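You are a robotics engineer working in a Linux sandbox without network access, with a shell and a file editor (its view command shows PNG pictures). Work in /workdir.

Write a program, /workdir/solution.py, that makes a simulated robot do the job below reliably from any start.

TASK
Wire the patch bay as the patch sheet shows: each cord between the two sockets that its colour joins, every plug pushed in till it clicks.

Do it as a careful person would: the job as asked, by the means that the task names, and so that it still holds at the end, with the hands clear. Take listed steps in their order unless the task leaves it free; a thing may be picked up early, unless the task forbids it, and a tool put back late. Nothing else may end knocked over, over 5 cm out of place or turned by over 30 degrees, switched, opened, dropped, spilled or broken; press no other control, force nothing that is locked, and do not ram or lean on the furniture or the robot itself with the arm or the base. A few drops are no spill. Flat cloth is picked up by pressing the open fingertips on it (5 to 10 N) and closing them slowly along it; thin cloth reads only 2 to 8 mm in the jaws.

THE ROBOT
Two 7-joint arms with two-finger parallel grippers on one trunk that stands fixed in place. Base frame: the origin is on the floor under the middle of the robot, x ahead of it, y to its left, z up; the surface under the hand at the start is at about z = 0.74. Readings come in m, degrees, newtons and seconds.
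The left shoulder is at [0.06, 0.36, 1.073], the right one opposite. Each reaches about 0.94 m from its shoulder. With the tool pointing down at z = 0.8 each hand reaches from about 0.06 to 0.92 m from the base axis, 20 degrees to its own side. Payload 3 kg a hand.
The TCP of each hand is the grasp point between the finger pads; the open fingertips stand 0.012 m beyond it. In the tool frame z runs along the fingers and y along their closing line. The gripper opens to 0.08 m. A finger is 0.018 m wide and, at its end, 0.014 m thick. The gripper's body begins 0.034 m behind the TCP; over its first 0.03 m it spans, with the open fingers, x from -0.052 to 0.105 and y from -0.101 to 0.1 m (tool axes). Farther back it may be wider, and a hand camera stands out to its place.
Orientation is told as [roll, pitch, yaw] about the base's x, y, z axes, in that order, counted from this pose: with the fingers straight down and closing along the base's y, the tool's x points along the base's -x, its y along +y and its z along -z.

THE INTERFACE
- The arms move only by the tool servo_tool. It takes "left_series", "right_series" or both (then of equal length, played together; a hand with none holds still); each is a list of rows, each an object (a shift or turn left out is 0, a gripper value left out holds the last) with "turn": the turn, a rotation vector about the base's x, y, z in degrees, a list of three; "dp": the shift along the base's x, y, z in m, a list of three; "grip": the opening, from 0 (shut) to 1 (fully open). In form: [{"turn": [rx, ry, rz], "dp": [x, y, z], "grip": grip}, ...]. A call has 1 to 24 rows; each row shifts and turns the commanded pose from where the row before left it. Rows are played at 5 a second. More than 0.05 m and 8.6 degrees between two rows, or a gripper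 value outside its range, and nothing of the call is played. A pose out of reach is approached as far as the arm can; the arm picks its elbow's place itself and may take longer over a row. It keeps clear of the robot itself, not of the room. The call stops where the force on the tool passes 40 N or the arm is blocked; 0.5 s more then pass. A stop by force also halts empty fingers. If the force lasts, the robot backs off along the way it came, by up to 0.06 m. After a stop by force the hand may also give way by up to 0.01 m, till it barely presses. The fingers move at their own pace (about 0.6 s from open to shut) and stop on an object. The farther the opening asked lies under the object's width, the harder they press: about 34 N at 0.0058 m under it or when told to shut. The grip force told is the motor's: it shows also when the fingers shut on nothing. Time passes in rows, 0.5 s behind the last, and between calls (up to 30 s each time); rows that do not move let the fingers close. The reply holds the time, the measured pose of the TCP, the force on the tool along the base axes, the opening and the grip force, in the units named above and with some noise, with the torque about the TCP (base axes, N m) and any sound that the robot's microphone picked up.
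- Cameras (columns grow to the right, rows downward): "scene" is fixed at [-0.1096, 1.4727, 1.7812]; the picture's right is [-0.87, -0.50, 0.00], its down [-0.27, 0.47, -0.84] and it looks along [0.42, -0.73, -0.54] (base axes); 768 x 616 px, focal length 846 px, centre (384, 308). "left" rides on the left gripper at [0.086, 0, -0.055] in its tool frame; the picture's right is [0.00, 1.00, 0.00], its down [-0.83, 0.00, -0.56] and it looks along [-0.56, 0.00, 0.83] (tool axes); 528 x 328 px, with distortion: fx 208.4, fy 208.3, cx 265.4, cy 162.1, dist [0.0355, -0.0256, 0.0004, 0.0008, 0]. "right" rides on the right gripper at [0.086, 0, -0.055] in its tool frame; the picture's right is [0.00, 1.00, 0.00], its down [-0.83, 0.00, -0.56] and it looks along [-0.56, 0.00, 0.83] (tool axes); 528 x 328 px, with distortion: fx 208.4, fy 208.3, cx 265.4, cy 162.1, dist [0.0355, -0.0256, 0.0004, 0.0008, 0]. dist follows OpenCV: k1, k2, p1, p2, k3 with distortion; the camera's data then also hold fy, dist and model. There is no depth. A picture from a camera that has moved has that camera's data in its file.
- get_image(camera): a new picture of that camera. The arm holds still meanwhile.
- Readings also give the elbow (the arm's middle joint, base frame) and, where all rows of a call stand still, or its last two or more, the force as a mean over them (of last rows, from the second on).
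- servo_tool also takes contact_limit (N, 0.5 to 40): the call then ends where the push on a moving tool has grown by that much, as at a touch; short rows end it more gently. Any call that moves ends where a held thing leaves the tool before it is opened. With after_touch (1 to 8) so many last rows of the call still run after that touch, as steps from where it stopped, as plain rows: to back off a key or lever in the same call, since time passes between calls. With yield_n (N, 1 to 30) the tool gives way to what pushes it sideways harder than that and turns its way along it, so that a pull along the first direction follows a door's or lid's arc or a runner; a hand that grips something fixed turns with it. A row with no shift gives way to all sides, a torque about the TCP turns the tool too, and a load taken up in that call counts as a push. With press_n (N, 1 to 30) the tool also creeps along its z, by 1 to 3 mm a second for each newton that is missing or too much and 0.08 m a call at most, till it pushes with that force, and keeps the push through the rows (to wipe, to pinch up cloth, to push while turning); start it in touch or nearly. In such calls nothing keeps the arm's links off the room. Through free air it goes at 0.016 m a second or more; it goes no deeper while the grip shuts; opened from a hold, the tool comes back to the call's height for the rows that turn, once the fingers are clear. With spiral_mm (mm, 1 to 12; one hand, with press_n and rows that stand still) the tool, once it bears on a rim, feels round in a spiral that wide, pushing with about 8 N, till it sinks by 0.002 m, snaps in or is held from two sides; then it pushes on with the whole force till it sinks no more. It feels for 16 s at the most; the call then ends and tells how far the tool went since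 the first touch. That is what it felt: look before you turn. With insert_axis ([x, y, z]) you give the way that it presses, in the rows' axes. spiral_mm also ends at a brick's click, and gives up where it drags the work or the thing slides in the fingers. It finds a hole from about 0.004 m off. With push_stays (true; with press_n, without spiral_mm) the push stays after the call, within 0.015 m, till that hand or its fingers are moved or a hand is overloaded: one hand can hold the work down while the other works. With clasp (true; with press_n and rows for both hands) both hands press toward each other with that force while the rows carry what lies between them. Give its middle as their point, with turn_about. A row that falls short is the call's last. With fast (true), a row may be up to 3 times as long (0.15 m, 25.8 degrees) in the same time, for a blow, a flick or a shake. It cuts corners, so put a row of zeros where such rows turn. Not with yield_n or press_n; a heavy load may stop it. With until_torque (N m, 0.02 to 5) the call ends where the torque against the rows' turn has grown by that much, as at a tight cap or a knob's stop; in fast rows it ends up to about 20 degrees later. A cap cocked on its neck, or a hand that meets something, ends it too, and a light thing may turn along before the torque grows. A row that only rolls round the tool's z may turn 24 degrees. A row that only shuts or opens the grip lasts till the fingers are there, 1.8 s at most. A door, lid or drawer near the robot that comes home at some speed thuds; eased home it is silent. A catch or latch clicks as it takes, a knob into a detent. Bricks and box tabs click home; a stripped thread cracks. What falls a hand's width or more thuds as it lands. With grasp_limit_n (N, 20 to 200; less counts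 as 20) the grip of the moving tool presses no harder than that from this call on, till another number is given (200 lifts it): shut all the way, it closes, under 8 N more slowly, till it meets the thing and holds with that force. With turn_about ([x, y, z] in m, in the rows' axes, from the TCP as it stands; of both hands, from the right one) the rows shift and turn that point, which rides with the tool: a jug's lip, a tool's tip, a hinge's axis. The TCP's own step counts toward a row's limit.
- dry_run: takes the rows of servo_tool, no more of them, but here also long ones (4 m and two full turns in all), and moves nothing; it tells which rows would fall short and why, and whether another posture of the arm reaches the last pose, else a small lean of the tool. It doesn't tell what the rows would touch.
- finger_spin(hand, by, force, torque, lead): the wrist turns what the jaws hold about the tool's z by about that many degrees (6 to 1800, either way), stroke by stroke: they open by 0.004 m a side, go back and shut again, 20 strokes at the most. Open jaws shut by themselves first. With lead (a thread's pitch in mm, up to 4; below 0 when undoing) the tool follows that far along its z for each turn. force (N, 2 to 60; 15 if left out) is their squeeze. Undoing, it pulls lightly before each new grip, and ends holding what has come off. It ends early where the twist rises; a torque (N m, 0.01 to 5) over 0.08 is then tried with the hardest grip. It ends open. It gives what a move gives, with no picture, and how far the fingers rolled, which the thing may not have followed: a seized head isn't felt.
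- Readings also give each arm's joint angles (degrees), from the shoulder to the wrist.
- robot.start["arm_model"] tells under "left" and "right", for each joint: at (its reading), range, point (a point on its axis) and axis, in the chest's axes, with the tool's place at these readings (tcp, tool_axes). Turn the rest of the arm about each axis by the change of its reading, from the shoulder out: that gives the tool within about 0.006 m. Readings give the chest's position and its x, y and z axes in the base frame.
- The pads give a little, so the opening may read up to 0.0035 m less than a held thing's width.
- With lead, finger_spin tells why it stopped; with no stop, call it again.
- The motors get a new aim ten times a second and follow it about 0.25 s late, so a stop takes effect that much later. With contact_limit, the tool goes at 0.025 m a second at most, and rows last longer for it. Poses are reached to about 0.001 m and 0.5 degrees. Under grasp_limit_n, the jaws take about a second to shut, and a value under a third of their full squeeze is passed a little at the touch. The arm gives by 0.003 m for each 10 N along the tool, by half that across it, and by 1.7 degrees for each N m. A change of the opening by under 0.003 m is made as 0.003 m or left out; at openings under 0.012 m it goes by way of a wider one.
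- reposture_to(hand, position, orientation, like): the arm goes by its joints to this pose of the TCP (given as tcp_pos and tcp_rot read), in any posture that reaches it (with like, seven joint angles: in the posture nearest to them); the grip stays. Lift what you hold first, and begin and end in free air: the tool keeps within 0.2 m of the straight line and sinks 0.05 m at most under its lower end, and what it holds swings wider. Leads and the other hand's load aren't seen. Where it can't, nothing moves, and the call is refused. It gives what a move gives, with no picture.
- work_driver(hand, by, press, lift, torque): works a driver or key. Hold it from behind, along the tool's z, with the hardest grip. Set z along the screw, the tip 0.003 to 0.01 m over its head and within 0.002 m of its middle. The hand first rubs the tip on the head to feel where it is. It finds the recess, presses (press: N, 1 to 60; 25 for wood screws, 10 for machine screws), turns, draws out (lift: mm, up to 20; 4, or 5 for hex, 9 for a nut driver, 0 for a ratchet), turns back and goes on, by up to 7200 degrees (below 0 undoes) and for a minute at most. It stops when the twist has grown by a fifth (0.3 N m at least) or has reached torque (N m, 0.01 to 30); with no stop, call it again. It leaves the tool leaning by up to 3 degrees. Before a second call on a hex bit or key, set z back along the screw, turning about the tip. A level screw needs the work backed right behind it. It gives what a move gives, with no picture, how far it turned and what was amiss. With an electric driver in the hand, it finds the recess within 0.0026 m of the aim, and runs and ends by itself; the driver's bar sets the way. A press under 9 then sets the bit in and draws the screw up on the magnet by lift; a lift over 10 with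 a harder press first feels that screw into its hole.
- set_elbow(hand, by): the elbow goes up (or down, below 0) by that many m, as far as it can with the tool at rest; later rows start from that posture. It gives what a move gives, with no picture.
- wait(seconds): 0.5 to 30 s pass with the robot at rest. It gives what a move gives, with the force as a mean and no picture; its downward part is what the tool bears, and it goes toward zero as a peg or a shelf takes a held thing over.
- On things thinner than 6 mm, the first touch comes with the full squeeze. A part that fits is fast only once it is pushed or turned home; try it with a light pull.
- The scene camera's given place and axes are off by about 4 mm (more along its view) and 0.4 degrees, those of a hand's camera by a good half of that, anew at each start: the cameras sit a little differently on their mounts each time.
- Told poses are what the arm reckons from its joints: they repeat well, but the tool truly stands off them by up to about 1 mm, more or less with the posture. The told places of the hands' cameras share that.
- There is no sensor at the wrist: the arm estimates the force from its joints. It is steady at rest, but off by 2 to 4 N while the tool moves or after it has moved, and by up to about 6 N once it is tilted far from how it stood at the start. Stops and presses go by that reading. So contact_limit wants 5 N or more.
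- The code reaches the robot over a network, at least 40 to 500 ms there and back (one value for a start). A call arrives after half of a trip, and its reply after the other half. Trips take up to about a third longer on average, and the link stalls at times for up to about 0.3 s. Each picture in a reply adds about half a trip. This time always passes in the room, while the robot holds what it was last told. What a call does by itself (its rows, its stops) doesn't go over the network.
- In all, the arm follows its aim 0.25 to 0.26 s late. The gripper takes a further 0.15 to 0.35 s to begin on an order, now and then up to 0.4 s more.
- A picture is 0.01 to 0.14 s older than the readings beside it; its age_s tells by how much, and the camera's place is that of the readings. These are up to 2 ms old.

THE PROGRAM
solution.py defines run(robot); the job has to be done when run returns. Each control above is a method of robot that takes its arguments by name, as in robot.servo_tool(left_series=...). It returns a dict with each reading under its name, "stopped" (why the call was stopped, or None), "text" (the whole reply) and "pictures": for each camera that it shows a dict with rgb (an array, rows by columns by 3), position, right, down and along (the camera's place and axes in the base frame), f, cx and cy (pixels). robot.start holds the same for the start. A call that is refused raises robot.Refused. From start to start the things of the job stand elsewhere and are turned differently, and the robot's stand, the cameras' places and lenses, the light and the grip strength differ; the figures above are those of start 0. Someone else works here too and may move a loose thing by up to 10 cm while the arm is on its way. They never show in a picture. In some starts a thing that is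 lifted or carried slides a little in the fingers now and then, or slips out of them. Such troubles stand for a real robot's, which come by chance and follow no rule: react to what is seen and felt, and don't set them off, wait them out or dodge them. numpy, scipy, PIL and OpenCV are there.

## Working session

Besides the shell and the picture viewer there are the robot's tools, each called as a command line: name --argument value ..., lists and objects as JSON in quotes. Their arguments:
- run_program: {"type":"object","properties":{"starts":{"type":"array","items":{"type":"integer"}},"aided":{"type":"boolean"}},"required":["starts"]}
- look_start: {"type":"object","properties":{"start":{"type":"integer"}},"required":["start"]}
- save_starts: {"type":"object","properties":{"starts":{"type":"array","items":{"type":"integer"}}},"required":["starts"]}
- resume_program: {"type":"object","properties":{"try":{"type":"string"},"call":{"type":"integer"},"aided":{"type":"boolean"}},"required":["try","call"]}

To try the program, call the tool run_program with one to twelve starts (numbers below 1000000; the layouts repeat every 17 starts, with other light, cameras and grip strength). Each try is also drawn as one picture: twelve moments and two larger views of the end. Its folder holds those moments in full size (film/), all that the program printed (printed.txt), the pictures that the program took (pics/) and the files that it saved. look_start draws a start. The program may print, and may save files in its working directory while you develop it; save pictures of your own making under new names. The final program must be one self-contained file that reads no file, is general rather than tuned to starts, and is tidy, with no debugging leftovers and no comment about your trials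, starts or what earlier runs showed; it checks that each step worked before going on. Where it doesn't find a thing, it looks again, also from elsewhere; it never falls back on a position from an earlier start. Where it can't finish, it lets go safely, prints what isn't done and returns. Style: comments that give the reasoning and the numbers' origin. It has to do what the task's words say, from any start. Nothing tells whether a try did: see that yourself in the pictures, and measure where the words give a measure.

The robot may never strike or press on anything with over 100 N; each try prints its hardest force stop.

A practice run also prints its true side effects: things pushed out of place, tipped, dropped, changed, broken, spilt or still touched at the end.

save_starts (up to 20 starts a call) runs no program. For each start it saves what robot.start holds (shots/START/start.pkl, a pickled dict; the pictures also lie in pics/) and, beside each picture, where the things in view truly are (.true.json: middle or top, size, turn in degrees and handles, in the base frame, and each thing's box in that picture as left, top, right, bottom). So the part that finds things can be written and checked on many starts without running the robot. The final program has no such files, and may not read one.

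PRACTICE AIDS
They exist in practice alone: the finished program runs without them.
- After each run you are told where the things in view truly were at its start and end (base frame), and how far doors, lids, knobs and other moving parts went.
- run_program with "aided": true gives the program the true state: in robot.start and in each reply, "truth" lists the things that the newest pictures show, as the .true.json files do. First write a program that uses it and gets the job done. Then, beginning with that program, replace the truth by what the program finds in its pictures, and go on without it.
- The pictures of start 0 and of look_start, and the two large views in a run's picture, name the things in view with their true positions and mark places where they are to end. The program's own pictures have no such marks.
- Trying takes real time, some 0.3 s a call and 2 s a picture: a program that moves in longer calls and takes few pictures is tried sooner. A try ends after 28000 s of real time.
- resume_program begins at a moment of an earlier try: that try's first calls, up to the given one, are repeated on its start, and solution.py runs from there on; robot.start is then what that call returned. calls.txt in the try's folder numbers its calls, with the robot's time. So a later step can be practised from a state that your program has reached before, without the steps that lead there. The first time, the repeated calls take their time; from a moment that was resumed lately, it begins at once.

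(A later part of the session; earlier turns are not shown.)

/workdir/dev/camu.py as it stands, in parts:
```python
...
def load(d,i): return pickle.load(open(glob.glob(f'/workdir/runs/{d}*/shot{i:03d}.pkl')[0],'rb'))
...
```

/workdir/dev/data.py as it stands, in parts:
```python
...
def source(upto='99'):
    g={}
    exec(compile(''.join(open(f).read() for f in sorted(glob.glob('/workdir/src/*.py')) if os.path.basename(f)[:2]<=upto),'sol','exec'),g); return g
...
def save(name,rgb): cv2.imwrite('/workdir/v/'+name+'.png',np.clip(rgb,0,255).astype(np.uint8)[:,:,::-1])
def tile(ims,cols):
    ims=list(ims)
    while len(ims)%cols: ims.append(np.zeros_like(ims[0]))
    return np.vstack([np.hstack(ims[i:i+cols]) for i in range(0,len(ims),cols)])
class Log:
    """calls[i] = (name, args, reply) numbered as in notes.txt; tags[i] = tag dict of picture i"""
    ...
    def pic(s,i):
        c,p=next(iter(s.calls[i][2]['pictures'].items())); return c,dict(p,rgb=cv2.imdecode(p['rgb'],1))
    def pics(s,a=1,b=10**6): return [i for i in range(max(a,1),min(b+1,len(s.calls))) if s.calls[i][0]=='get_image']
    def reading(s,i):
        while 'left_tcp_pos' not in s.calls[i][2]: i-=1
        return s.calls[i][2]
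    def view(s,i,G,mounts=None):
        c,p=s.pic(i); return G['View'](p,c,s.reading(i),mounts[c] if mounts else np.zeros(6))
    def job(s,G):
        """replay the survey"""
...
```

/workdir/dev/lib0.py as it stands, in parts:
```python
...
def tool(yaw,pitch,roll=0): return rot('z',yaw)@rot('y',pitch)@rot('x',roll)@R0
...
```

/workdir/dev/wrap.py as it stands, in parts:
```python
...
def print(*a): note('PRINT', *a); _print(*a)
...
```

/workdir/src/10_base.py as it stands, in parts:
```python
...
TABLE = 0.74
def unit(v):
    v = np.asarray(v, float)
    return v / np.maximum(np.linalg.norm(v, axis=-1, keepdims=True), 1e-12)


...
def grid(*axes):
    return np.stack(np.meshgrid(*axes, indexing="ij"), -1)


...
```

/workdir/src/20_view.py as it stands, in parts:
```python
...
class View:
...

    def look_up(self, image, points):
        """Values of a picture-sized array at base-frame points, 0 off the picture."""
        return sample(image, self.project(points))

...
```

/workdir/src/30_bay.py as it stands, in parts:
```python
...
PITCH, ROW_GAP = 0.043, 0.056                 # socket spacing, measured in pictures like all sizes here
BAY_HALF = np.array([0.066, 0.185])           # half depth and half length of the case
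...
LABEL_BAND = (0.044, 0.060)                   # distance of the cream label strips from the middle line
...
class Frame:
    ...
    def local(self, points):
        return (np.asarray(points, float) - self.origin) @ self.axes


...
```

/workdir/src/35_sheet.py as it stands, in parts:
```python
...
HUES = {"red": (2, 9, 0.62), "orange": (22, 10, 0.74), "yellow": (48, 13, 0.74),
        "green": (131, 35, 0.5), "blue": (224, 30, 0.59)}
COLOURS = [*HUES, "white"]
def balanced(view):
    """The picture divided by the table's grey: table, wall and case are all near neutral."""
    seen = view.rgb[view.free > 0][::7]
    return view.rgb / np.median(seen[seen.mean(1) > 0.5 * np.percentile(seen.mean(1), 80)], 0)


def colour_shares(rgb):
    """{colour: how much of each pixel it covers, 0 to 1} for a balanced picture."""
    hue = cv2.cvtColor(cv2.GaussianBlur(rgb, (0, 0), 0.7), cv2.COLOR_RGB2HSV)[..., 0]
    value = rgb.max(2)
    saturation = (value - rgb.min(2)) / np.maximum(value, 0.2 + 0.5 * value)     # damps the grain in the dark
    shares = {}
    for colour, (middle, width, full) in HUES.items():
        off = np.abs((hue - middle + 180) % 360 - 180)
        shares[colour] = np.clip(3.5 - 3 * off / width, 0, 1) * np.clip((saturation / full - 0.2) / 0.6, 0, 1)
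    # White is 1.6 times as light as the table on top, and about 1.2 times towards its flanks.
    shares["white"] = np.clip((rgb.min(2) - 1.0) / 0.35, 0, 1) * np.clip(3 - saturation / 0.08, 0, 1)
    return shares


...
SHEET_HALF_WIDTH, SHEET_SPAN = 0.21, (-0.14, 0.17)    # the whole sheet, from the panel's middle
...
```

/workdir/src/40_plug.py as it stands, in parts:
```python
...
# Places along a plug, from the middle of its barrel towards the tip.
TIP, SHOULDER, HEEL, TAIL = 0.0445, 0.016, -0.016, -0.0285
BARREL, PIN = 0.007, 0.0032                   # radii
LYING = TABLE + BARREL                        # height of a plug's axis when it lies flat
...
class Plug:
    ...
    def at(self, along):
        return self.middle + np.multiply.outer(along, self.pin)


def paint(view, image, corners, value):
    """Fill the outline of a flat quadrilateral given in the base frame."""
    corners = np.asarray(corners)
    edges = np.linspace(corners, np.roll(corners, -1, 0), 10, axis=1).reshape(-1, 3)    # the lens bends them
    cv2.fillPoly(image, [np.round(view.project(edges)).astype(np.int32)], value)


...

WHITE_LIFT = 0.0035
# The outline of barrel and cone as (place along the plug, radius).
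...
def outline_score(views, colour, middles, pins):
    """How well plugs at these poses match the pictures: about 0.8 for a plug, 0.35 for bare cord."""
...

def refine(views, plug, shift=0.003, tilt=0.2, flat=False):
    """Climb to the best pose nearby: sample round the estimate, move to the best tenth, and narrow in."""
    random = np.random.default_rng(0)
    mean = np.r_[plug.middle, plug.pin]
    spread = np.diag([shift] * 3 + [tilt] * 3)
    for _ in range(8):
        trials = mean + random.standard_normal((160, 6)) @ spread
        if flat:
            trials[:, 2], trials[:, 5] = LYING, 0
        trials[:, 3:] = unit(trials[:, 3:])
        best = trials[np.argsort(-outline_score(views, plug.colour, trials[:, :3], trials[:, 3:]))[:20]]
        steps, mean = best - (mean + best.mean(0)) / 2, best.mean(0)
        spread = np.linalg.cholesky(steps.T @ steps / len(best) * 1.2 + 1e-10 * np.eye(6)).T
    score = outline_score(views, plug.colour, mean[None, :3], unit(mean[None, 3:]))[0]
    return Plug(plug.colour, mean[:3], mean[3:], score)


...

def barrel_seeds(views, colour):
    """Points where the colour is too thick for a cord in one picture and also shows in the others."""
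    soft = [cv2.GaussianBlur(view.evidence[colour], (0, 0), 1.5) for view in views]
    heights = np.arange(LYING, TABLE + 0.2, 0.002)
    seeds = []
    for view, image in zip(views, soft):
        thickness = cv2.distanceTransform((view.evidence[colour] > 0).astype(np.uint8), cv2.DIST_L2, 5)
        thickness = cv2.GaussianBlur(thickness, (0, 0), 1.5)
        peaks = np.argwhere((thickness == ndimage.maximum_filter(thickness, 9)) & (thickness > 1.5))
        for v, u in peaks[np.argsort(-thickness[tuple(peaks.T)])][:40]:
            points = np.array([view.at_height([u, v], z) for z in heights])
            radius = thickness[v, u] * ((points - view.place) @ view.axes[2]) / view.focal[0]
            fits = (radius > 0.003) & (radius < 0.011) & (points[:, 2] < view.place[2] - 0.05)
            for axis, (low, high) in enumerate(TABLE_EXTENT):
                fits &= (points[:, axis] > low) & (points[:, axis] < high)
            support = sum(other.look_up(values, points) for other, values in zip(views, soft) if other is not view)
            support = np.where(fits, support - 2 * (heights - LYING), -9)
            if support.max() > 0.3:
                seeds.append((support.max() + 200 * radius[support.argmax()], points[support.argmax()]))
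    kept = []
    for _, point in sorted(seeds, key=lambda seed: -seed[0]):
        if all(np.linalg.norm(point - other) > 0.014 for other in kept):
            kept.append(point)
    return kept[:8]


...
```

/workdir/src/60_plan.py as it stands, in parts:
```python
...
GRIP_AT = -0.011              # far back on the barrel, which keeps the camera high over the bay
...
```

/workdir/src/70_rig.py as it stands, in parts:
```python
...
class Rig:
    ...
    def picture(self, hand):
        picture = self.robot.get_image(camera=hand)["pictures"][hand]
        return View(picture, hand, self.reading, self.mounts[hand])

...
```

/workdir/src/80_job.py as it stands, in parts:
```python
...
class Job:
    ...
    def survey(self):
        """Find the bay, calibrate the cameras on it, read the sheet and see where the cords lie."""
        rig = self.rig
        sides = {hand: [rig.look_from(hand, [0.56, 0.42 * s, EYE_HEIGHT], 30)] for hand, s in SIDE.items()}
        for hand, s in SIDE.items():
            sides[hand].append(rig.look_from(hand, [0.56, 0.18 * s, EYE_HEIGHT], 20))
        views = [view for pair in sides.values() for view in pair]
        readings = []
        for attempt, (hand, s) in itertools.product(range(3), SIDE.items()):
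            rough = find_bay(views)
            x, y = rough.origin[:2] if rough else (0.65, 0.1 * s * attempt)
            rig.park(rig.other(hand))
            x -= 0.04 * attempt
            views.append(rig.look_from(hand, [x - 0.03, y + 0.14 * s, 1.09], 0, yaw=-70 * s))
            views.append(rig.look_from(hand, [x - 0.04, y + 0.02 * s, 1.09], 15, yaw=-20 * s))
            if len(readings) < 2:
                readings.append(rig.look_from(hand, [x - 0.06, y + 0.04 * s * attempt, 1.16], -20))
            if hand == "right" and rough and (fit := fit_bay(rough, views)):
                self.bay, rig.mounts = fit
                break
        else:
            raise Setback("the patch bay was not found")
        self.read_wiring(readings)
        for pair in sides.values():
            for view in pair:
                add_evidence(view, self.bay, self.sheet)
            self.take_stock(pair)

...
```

View /workdir/v/m.png

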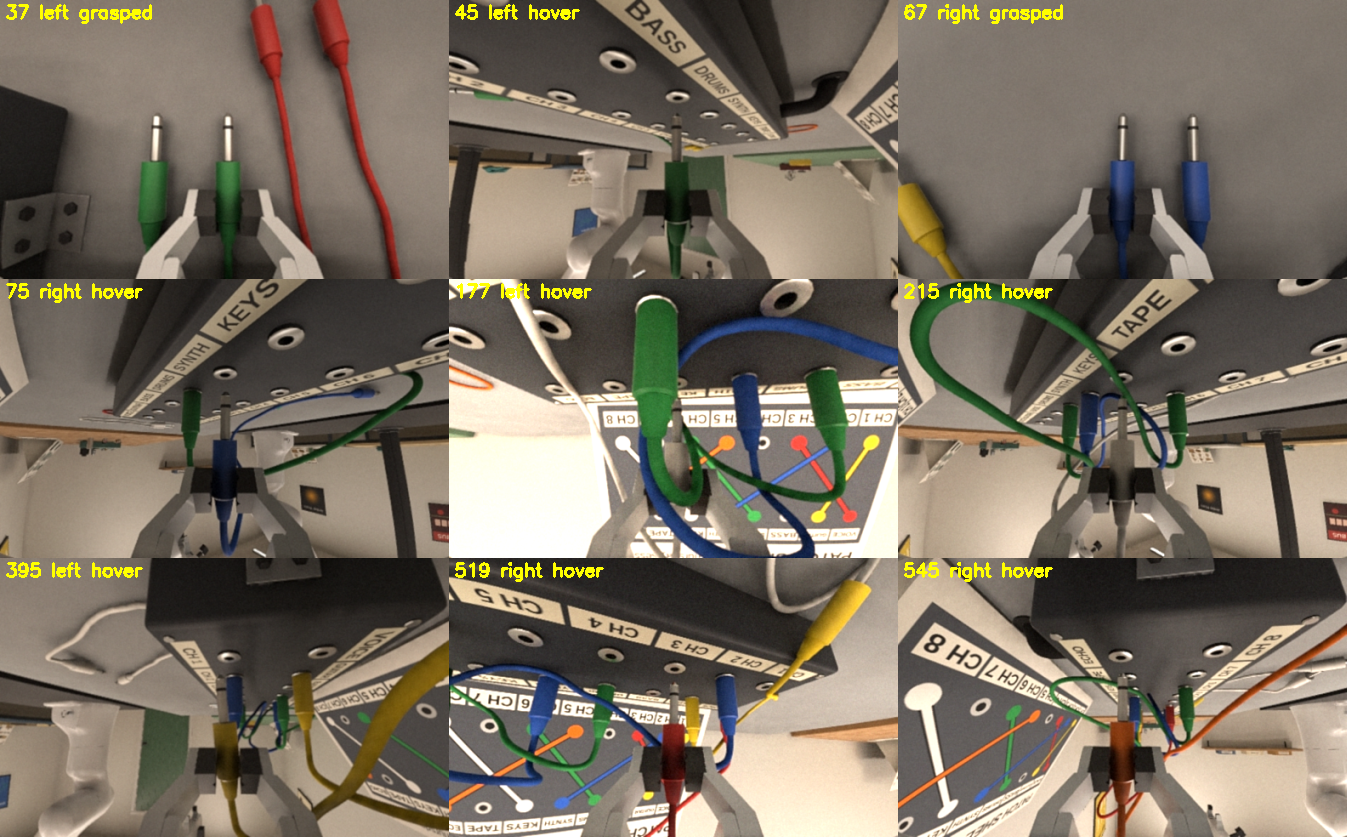

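```bash
cd /workdir && cat > dev/z1.py <<'E'
from data import *
ims=[]
for run in ['009_start11','009_start16','009_start5']:
    L=Log(run)
    idx=[i for i,t in L.tags.items() if t['tag']=='hover' and L.pic(i)[0]!='scene']
    for i in idx[:12]:
        c,p=L.pic(i); im=p['rgb'][105:305,240:292].astype(float)
        im=255*(im/255)**0.6
        im=cv2.resize(im,None,fx=2,fy=2,interpolation=cv2.INTER_CUBIC); im=np.clip(im,0,255).astype(np.uint8)
        cv2.putText(im,f"{run[9:]}:{i}",(2,14),0,0.5,(255,255,0),1); ims.append(im)
print(len(ims)); save('m',tile(ims,14))
E
python dev/z1.py
```

```text
24
```

View /workdir/v/m.png

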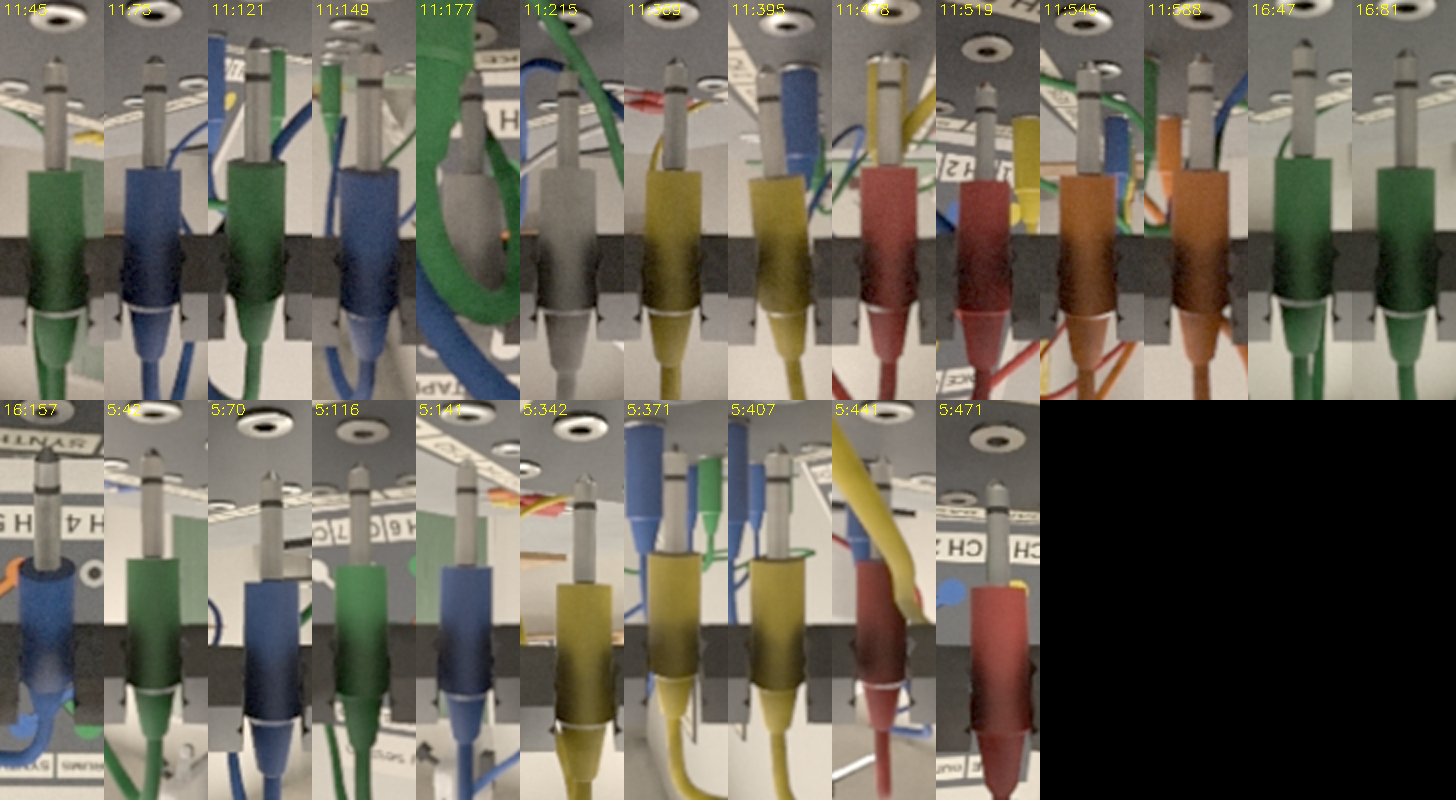

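```bash
cd /workdir && cat > dev/mkcases.py <<'E'
# collect close / grasped / hover pictures of logged runs with mounts and truth
from data import *
G=source(); G['note']=lambda *a:None; G['snap']=lambda *a:None
out=[]
for run in sys.argv[2:]:
    L=Log(run); j=L.job(G)
    print(run,{h:np.round(m*1e3,1).tolist() for h,m in j.rig.mounts.items()})
    for i,t in L.tags.items():
        c,p=L.pic(i)
        if c=='scene': continue
        r=L.calls[i][2]
        out.append(dict(run=run,i=i,tag=t['tag'],colour=t['colour'],middle=t['middle'],pin=t['pin'],pic=p,hand=c,reading={k:v for k,v in L.reading(i).items() if k!='pictures' and k!='truth'},mount=j.rig.mounts[c],truth=r.get('truth'),bay=np.r_[j.bay.origin,j.bay.yaw]))
pickle.dump(out,open(sys.argv[1],'wb')); print(len(out)); print([t for t in out[0]['truth'] if 'plug' in t['name']][0])
E
time python dev/mkcases.py dev/cases9.pkl 009_start11 009_start16 009_start5
```

```text
009_start11 {'left': [-1.3, 0.3, 1.1, 2.8, -1.1, 0.2], 'right': [0.8, 1.5, 0.9, 1.2, -3.4, 2.2]}
009_start16 {'left': [0.2, 2.4, -3.0, 3.7, -3.6, 3.4], 'right': [-0.2, 2.0, 4.7, 0.7, -1.6, -0.1]}
009_start5 {'left': [-0.2, 1.0, -5.6, 6.0, -6.7, -1.9], 'right': [-2.0, -1.8, 0.4, -1.8, 1.8, -2.9]}
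71
{'name': 'green cord plug', 'centre': [0.578, 0.195, 0.747], 'size': [0.014, 0.014, 0.073], 'yaw': 96.0, 'tilt': 90, 'foot_top_z': [0.74, 0.754]}
real	0m23.433s
user	0m19.631s
sys	0m1.395s
```

```bash
cd /workdir && cat > dev/z2.py <<'E'
from data import *
G=source(); C=pickle.load(open('dev/cases9.pkl','rb'))
ims=[]
for c in C:
    if c['tag']!='grasped' or not c['truth']: continue
    v=G['View'](c['pic'],c['hand'],c['reading'],c['mount'])
    mine=v.tcp+v.tool@(c['middle']+0.008*c['pin'])
    tt=[t for t in c['truth'] if t['name']==c['colour']+' cord plug']
    if not tt: continue
    t=min(tt,key=lambda t:np.linalg.norm(mine-t['centre']))
    if t['tilt']!=90: continue
    pin=v.tool@c['pin']; pin[2]=0; pin=G['unit'](pin); side=np.cross([0,0,1],pin)
    mid=np.array(t['centre'])-0.008*pin; mid[2]=0.747; mid-=((mid-v.tcp)@side)*side
    s=np.arange(0.05,-0.035,-0.0001); y=np.arange(-0.011,0.011,0.0002)
    P=mid+s[:,None,None]*pin+y[None,:,None]*side
    im=v.look_up(v.rgb,P); im=255*(im/255)**0.6
    # flank and pin widths, ring
    g=np.log(v.look_up(v.rgb,P)+8)
    def width(a,b,lo,hi):
        pr=g[(s>a)&(s<b)].mean(0); d=np.linalg.norm(np.gradient(pr,axis=0),axis=1)
        r=[]
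        for sg in (1,-1):
            m=(sg*y>lo)&(sg*y<hi); w=np.maximum(d[m]-0.5*d[m].max(),0); r.append((w*y[m]).sum()/w.sum())
        return round((r[0]-r[1])*500,2), round((r[0]+r[1])*500,2)
    print(c['run'][9:],c['i'],c['hand'][0],c['colour'],'barrel r,off',width(0.004,0.013,0.005,0.01),'dist',round(np.linalg.norm(v.place-mid),3))
    im=np.clip(im,0,255).astype(np.uint8).copy()
    for a in (0.0445,0.016,0,-0.016,-0.0285): cv2.line(im,(0,int((0.05-a)*1e4)),(10,int((0.05-a)*1e4)),(255,255,0),1)
    cv2.putText(im,f"{c['run'][9:]}:{c['i']}",(2,14),0,0.5,(255,255,0),1); ims.append(im)
save('m',tile(ims[:13],13))
E
python dev/z2.py
```

```text
11 37 l green barrel r,off (np.float64(6.86), np.float64(0.36)) dist 0.106
11 67 r blue barrel r,off (np.float64(6.89), np.float64(0.4)) dist 0.108
11 97 l green barrel r,off (np.float64(7.49), np.float64(-0.36)) dist 0.099
11 115 r green barrel r,off (np.float64(6.76), np.float64(0.52)) dist 0.103
11 169 l white barrel r,off (np.float64(7.35), np.float64(0.63)) dist 0.108
11 472 l red barrel r,off (np.float64(6.82), np.float64(0.49)) dist 0.105
11 539 r orange barrel r,off (np.float64(6.82), np.float64(0.22)) dist 0.108
11 583 l orange barrel r,off (np.float64(6.7), np.float64(0.16)) dist 0.106
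16 39 r green barrel r,off (np.float64(6.83), np.float64(-0.61)) dist 0.103
16 76 r green barrel r,off (np.float64(6.67), np.float64(0.4)) dist 0.102
16 103 l blue barrel r,off (np.float64(7.51), np.float64(0.09)) dist 0.104
16 127 l blue barrel r,off (np.float64(7.5), np.float64(0.12)) dist 0.105
16 151 l blue barrel r,off (np.float64(6.83), np.float64(-0.42)) dist 0.11
5 36 l green barrel r,off (np.float64(6.76), np.float64(-0.0)) dist 0.112
5 63 r blue barrel r,off (np.float64(6.84), np.float64(0.17)) dist 0.11
5 92 l green barrel r,off (np.float64(7.81), np.float64(-1.05)) dist 0.106
5 110 l green barrel r,off (np.float64(6.76), np.float64(-0.14)) dist 0.114
5 161 l white barrel r,off (np.float64(7.49), np.float64(0.52)) dist 0.109
5 401 l yellow barrel r,off (np.float64(7.09), np.float64(-0.16)) dist 0.111
5 433 l red barrel r,off (np.float64(7.68), np.float64(-0.78)) dist 0.117
```

View /workdir/v/m.png

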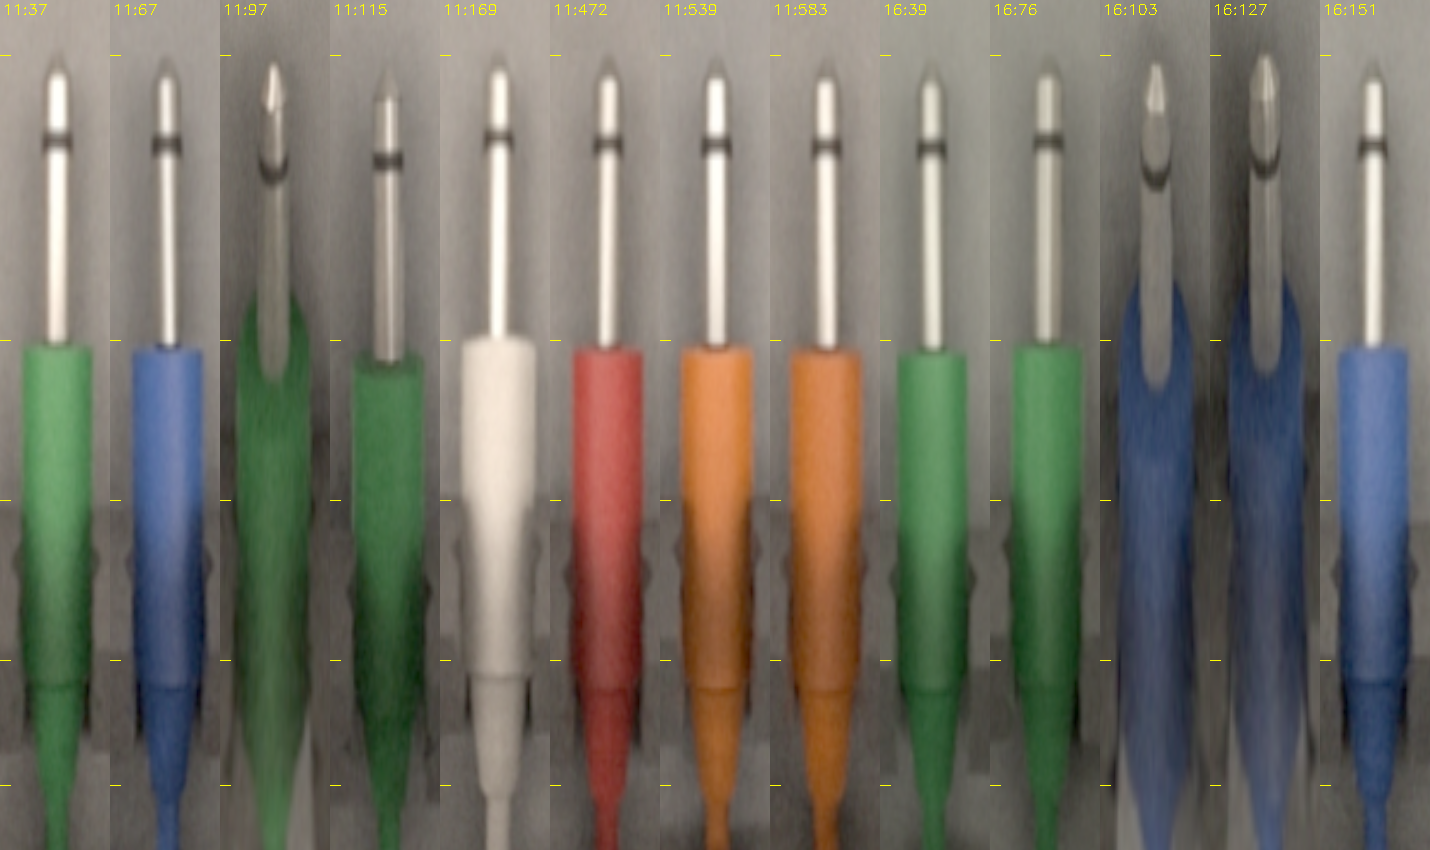

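```bash
cd /workdir && cat > dev/z3.py <<'E'
from data import *
G=source(); G['note']=lambda *a:None; G['snap']=lambda *a:None
L=Log('009_start11'); j=L.job(G); ims=[]
for i in (244,252,258,381,385,565-2):
    i=min(L.pics(),key=lambda k:abs(k-i)); v=L.view(i,G,j.rig.mounts); G['add_evidence'](v,j.bay,j.sheet)
    a=v.rgb.copy(); cv2.putText(a,str(i),(5,18),0,0.6,(255,255,0),2)
    ims+=[a,np.repeat((v.evidence['white'][...,None]+1)*127,3,2)]
save('m',cv2.resize(tile(ims,4),None,fx=.72,fy=.72,interpolation=cv2.INTER_AREA))
E
python dev/z3.py
```

```text
(no output)
```

View /workdir/v/m.png

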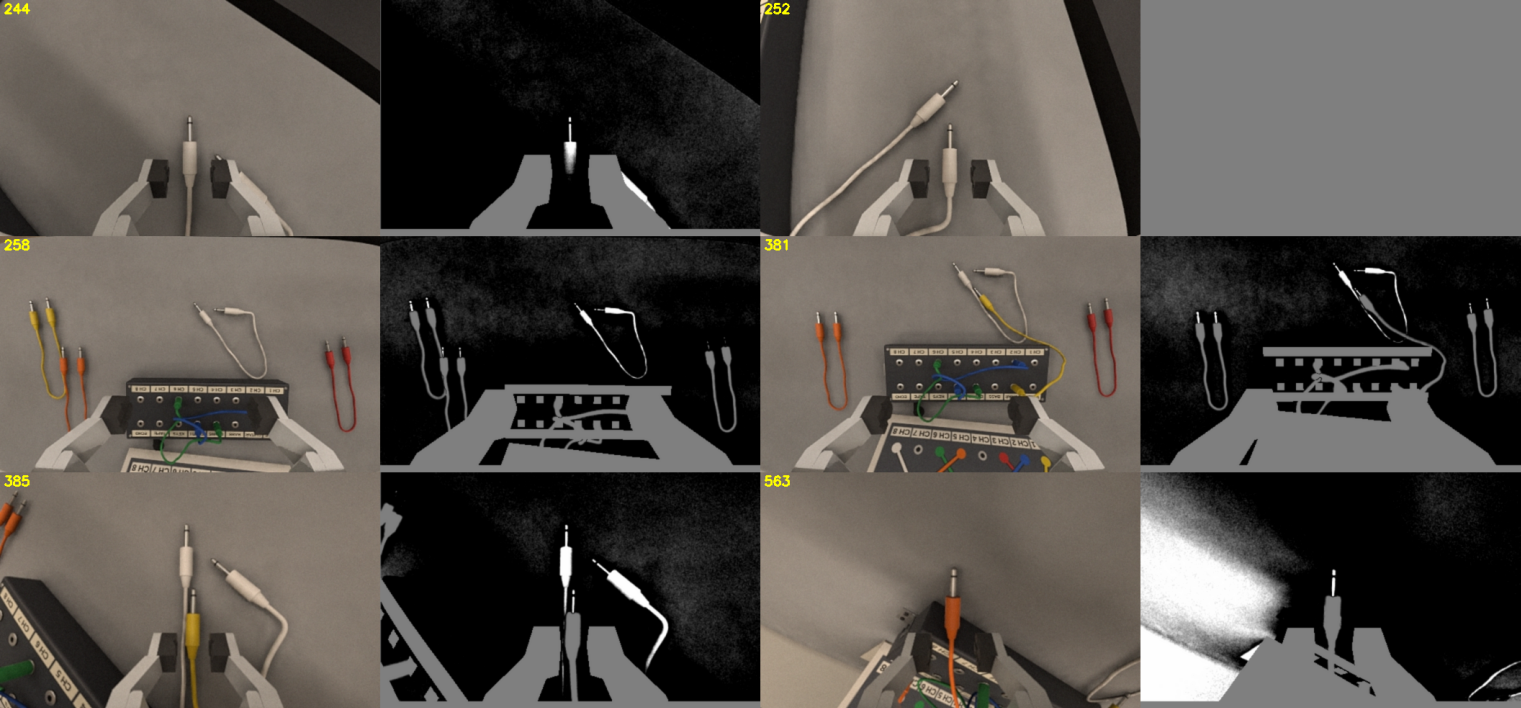

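```bash
cd /workdir && mkdir -p old && cp -r src old/src_009 && python - <<'E'
import re
def sub(f,a,b):
    s=open(f).read(); assert s.count(a)==1,(f,a,s.count(a)); open(f,'w').write(s.replace(a,b))
sub('src/20_view.py','''    def look_up(self, image, points):''','''    def on_plane(self, frame, axis, level=0.0):
        """For every pixel: where it looks at the plane on which a frame's coordinate `axis` is `level`, in that frame."""
        rows, columns = self.free.shape
        rays = self.rays(grid(np.arange(columns), np.arange(rows)).swapaxes(0, 1)) @ frame.axes
        eye = frame.local(self.place)
        reach = (level - eye[axis]) / (rays[..., axis] + 1e-12)
        return eye + rays * np.where(reach > 0, reach, 1e3)[..., None]

    def look_up(self, image, points):''')
sub('src/35_sheet.py','''    """{colour: how much of each pixel it covers, 0 to 1} for a balanced picture."""''','''    """{colour: how much of each pixel it covers, 0 to 1} for a balanced picture; "grey" is the lack of any hue."""''')
sub('src/35_sheet.py','''    shares = {}
''','''    shares = {"grey": np.clip(3 - saturation / 0.08, 0, 1)}
''')
sub('src/35_sheet.py','''    # White is 1.6 times as light as the table on top, and about 1.2 times towards its flanks.
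    shares["white"] = np.clip((rgb.min(2) - 1.0) / 0.35, 0, 1) * np.clip(3 - saturation / 0.08, 0, 1)
''','')
s=open('src/40_plug.py').read()
a=s.index('def paint('); b=s.index('WHITE_LIFT =')
s=s[:a]+'''def table_brightness(view, grey, bare):
    """The table's grey round each pixel: a median over 0.07 m, which plugs and cords don't sway but shadows do."""
    size = 2 * int(np.clip(0.035 * view.focal[0] / (view.place[2] - TABLE), 15, 60)) + 1
    chequer = np.indices(grey.shape).sum(0) % 2 * 255         # as many lows as highs leave a median as it is
    median = cv2.medianBlur(np.where(bare, np.clip(grey * 128, 0, 255), chequer).astype(np.uint8), size) / 128
    enough = cv2.blur(bare.astype(np.float32), (size, size)) > 0.15
    return np.where(enough, np.clip(median, 0.45, 2), 1).astype(np.float32)


def add_evidence(view, bay, sheet):
    """Give the view a map for each colour: +1 on that colour, -1 off it, 0 where the picture can't tell."""
    rgb = balanced(view)
    shares = colour_shares(rgb)
    coloured = np.minimum(sum(shares[colour] for colour in HUES), 1)
    _, y, z = np.moveaxis(view.on_plane(sheet, 0), 2, 0)
    known = (view.free > 0) & ~((np.abs(y) < SHEET_HALF_WIDTH + 0.005) & (z > SHEET_SPAN[0]) & (z < SHEET_SPAN[1]))
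    top = np.abs(view.on_plane(bay, 2)[..., :2])
    case = (top < BAY_HALF + 0.002).all(2)
    # The label strips and the sockets' rings are as light as a white plug.
    printed = case & ((np.abs(top[..., 0] - np.mean(LABEL_BAND)) < np.ptp(LABEL_BAND) / 2 + 0.002)
                      | (np.hypot(top[..., 0] - ROW_GAP / 2, top[..., 1] % PITCH - PITCH / 2) < 0.009))
    view.grey = rgb.mean(2)
    table = table_brightness(view, view.grey, known & ~case & (coloured < 0.2) & (view.grey > 0.45))
    # White is 1.6 times as light as the table on top, and about 1.2 times towards its flanks.
    shares["white"] = np.clip((view.grey / table - 1.05) / 0.3, 0, 1) * shares["grey"]
    view.evidence = {}
    for colour in COLOURS:
        share = shares[colour]
        covered = np.clip(coloured - (share if colour in HUES else 0), 0, 1)      # another cord may lie on top
        signed = (2 * share - 1 + covered) * (known if colour in HUES else known & ~printed)
        view.evidence[colour] = cv2.GaussianBlur(np.clip(signed, -1, 1).astype(np.float32), (0, 0), 0.6)
    view.coloured, view.known = coloured, known.astype(np.float32)


'''+s[b:]
s=s.replace('''TIP, SHOULDER, HEEL, TAIL = 0.0445, 0.016, -0.016, -0.0285''','''TIP, RING, SHOULDER, HEEL, TAIL = 0.045, 0.0356, 0.016, -0.016, -0.028       # RING is the pin's black insulator''')
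a=s.index('def refine('); b=s.index('def barrel_seeds')
s=s[:a]+'''def climb(score, start, spread, samples=160):
    """The best parameters near `start`: sample round the estimate, move to the best eighth, and narrow in."""
    random = np.random.default_rng(0)
    mean, spread = np.array(start, float), np.diag(spread)
    for _ in range(8):
        trials = mean + random.standard_normal((samples, len(mean))) @ spread
        best = trials[np.argsort(-score(trials))[:20]]
        steps, mean = best - (mean + best.mean(0)) / 2, best.mean(0)
        spread = np.linalg.cholesky(steps.T @ steps / len(best) * 1.2 + 1e-14 * np.eye(len(mean))).T
    return mean


def refine(views, plug, shift, tilt, level=False):
    """The best pose nearby; with `level` the plug keeps its height and slope."""
    def score(poses):
        return outline_score(views, plug.colour, poses[:, :3], unit(poses[:, 3:]))

    pose = climb(score, np.r_[plug.middle, plug.pin], np.outer([shift, tilt], [1, 1, not level]).ravel())
    return Plug(plug.colour, pose[:3], pose[3:], score(pose[None])[0])


def settle(views, plug):
    """The refined pose; flat on the table where that fits as well, since it is then known much better."""
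    plug = refine(views, plug, 0.003, 0.2)
    if plug.middle[2] < LYING + 0.005 and abs(plug.pin[2]) < 0.25:
        flat = refine(views, Plug(plug.colour, [*plug.middle[:2], LYING], plug.pin * [1, 1, 0]), 0.002, 0.05, level=True)
        if flat.score > plug.score - 0.025:
            return flat
    return plug


'''+s[b:]
open('src/40_plug.py','w').write(s)
E
cat > src/45_hold.py <<'E'


def edge_pairs(view, middles, pins):
    """For plugs at these poses, groups of points to either side of their edges, about a pixel off them."""
    sight = unit(middles - view.place)
    across = unit(np.cross(pins, sight))
    facing = np.cross(across, pins) * -np.sign((np.cross(across, pins) * sight).sum(1, keepdims=True))
    # The shoulder's outline is the far half of its rim where the camera sees the end face.
    face_on = -np.sign(((middles + SHOULDER * pins - view.place) * pins).sum(1, keepdims=True))

    def points(along, aside, towards=0.0, side=1):
        along, aside, towards = np.broadcast_arrays(along, aside, towards)
        return (middles[:, None] + along[:, None] * pins[:, None] + aside[:, None] * across[:, None]
                + towards[:, None] * (side * facing)[:, None])

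    pixel, groups = 0.0005, []
    for sign in (1, -1):
        for along, radius in ((np.linspace(0.003, 0.014, 5), BARREL), (np.linspace(0.019, 0.038, 6), PIN),
                              (np.array([-0.0185, -0.022, -0.0255]), np.array([0.0052, 0.0043, 0.0035]))):
            groups.append([points(along, sign * (radius + step)) for step in (-pixel, pixel)])
        angles = np.radians([42, 52, 62])
        groups.append([points(SHOULDER + step, sign * BARREL * np.sin(angles), BARREL * np.cos(angles), -face_on)
                       for step in (-pixel, pixel)])
    angles = np.radians([-35, -18, 0, 18, 35])
    ring = [points(RING + step, PIN * np.sin(angles), PIN * np.cos(angles)) for step in (-0.0018, 0, 0.0018)]
    heel = [points(HEEL + step, BARREL * np.sin(angles), BARREL * np.cos(angles)) for step in (-pixel, pixel)]
    return groups + [heel], ring


def measure_hold(view, held):
    """The held plug's pose in the tool frame, from the hand's own camera; None if it isn't seen near `held`."""
    rgb = cv2.GaussianBlur(view.rgb, (0, 0), 0.6)
    level = cv2.GaussianBlur(rgb.mean(2), (0, 0), 4) + 10
    out = np.cross([0, 1, 0], held.pin)
    leeway = np.array([0.003, 0.0015, 0.0005, 0.1, 0.03])     # slide, sink, shift (m), swing and skew (rad)

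    def placed(changes):
        slide, sink, shift, swing, skew = changes.T[..., None]
        pins = unit(held.pin + swing * out + skew * [0, 1, 0])
        return held.at(GRIP_AT) + sink * out + shift * [0, 1, 0] + (slide - GRIP_AT) * pins, pins

    def matches(changes):
        middles, pins = placed(changes)
        groups, ring = edge_pairs(view, view.tcp + middles @ view.tool.T, pins @ view.tool.T)
        edges = [np.linalg.norm((view.look_up(rgb, a) - view.look_up(rgb, b)).mean(1), axis=1)
                 / view.look_up(level, (a + b) / 2).mean(1) for a, b in groups]
        before, on, after = (view.look_up(rgb, points).mean((1, 2)) for points in ring)
        dip = np.clip((2 * np.sqrt(before * after) - np.abs(before - after) * 0.5) / 2 / (on + 5) - 1, 0, 2)
        return np.sqrt(np.minimum(edges, 1.5)), np.sqrt(dip)

    def score(changes):
        edges, ring = matches(changes)
        return edges.sum(0) + 2 * ring - 0.04 * ((changes / leeway) ** 2).sum(1)

    best = climb(score, np.zeros(5), leeway, samples=500)[None]
    edges, ring = matches(best)
    measure_hold.debug = edges[:, 0], ring[0], best[0]
    middles, pins = placed(best)
    return Plug(held.colour, middles[0], pins[0], ring[0])
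E
cat > dev/t9.py <<'E'
from data import *
import time
G=source(); C=pickle.load(open(sys.argv[1],'rb')); rng=np.random.default_rng(1); E={'grasped':[],'hover':[]}; ims=[]
for c in C:
    if c['tag'] not in E: continue
    v=G['View'](c['pic'],c['hand'],c['reading'],c['mount']); held=G['Plug'](c['colour'],c['middle'],c['pin'])
    if G['slant_of'](held)>65: continue
    t0=time.time(); m=G['measure_hold'](v,held); e,ring,b=G['measure_hold'].debug
    mine=v.tcp+v.tool@m.at(0.0085); msg=''
    tt=[t for t in c['truth'] if t['name']==c['colour']+' cord plug']
    if tt:
        t=min(tt,key=lambda t:np.linalg.norm(mine-t['centre'])); d=(t['centre']-mine)@v.tool; out=np.cross([0,1,0],m.pin)
        err=np.array([d@m.pin,d@out,d[1]])*1e3; tilt=G['angle_between'](v.tool@m.pin,[0,0,-1])
        if np.abs(err).max()<15: msg=f"err along/out/y {np.round(err,1)} tilt {t['tilt']} mine {tilt:.0f}"; E[c['tag']].append([*err,t['tilt']-tilt])
    if c['tag']=='hover' or len(sys.argv)>2: print(c['run'][9:],c['i'],c['hand'][0],c['tag'][0],c['colour'][:3],'ring %.2f edges %.2f'%(ring,e.mean()),np.round(b*[1e3,1e3,1e3,57,57],1),msg)
for k,e in E.items(): print(k,len(e),'median',np.median(e,0).round(1),'sd',np.std(e,0).round(1))
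print(time.time()-t0)
E
python dev/t9.py dev/cases9.pkl; python dev/z3.py
```

```text
11 45 l h gre ring 1.35 edges 0.79 [ 1.8 -1.4  0.5  4.4  0.1] err along/out/y [-0.2 -2.  -0.6] tilt 5 mine 4
11 75 r h blu ring 1.32 edges 0.96 [-0.3 -4.   1.2  4.3  0.9] err along/out/y [ 1.9 -0.8 -1.3] tilt 5 mine 5
11 121 r h gre ring 1.41 edges 1.01 [-0.4 -1.9 -0.2  3.9  0.9] err along/out/y [ 2.  -3.1 -0.3] tilt 5 mine 4
11 149 l h blu ring 1.40 edges 0.85 [ 0.7 -1.7  0.5 -8.6  0.8] err along/out/y [-0.8  2.9 -0.2] tilt 4 mine 8
11 177 l h whi ring 1.22 edges 0.55 [ 0.9 -2.2  0.1  7.2 -0.7] err along/out/y [-0.6  0.8 -0. ] tilt 3 mine 7
11 215 r h whi ring 1.32 edges 0.73 [-0.7  0.   1.3 -3.9  0.3] err along/out/y [ 1.   2.6 -1.3] tilt 5 mine 4
11 369 r h yel ring 1.35 edges 0.79 [-1.1 -2.6  1.1  4.2  1.7] 
11 395 l h yel ring 1.26 edges 0.77 [ 0.  -2.2  0.7  3.1 -5. ] 
11 478 l h red ring 1.19 edges 0.78 [ 2.  -1.5  0.7 -0.5  0.1] err along/out/y [-1.3 -1.  -0. ] tilt 5 mine 1
11 519 r h red ring 1.29 edges 0.80 [-0.9 -1.1  0.2  3.7  0.5] err along/out/y [ 1.7 -1.4 -0.2] tilt 3 mine 4
11 545 r h ora ring 1.41 edges 0.82 [-1.2 -2.7  1.   3.5  0.9] err along/out/y [ 1.3 -1.8 -0.8] tilt 5 mine 4
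11 588 l h ora ring 1.26 edges 0.73 [ 0.6  2.3 -1.1  0.2  1.4] err along/out/y [ 0.3 -5.9  0.5] tilt 7 mine 2
16 47 r h gre ring 1.30 edges 0.87 [ 1.1 -1.8  0.5  6.   0.2] err along/out/y [-0.5 -2.  -0.9] tilt 6 mine 6
16 81 r h gre ring 1.37 edges 0.98 [ 0.2 -3.3  0.2  4.4  0.3] err along/out/y [-0.4 -2.   0.1] tilt 8 mine 4
16 157 l h blu ring 1.22 edges 0.69 [-0.8  2.3  0.  -8.4  1.3] err along/out/y [ 0.   0.  -0.4] tilt 36 mine 9
5 42 l h gre ring 1.39 edges 0.95 [ 1.6  2.6  0.8  1.2 -0.4] err along/out/y [ 0.4 -1.3 -0.7] tilt 1 mine 1
5 70 r h blu ring 1.41 edges 0.94 [-0.6 -1.4  0.7 -2.5  0.5] err along/out/y [ 0.7 -1.6 -0.2] tilt 1 mine 3
5 116 l h gre ring 1.10 edges 0.73 [ 1.2 -0.6  0.5  0.8 -0.3] err along/out/y [-0.1  1.1  0.9] tilt 1 mine 1
5 141 l h blu ring 1.23 edges 0.74 [ 0.6  1.   0.9 -0.2  0.2] err along/out/y [-0.1 -1.1 -1.5] tilt 1 mine 0
5 342 r h yel ring 1.40 edges 0.84 [-1.7  0.5  0.4  3.3  0.8] 
5 371 l h yel ring 1.25 edges 0.75 [ 1.9 -1.5  0.3  2.7  0.8] 
5 407 l h yel ring 1.32 edges 0.79 [ 1.4 -2.5  0.6  6.5  0. ] err along/out/y [-1.6 -5.3 -0.6] tilt 2 mine 6
5 441 l h red ring 0.99 edges 0.70 [ 1.7 -2.7  0.6 -4.7  0.1] err along/out/y [-0.2  0.5 -1.6] tilt 4 mine 5
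5 471 r h red ring 1.35 edges 0.80 [ 0.2 -3.2 -0.3  1.5 -0.4] err along/out/y [ 0.8 -0.4  0.7] tilt 1 mine 2
grasped 21 median [ 0.5 -1.2  0.7  0.9] sd [0.5 2.1 0.6 2.4]
hover 20 median [-0.1 -1.2 -0.4  0.2] sd [1.  2.1 0.7 6.5]
0.05771374702453613
```

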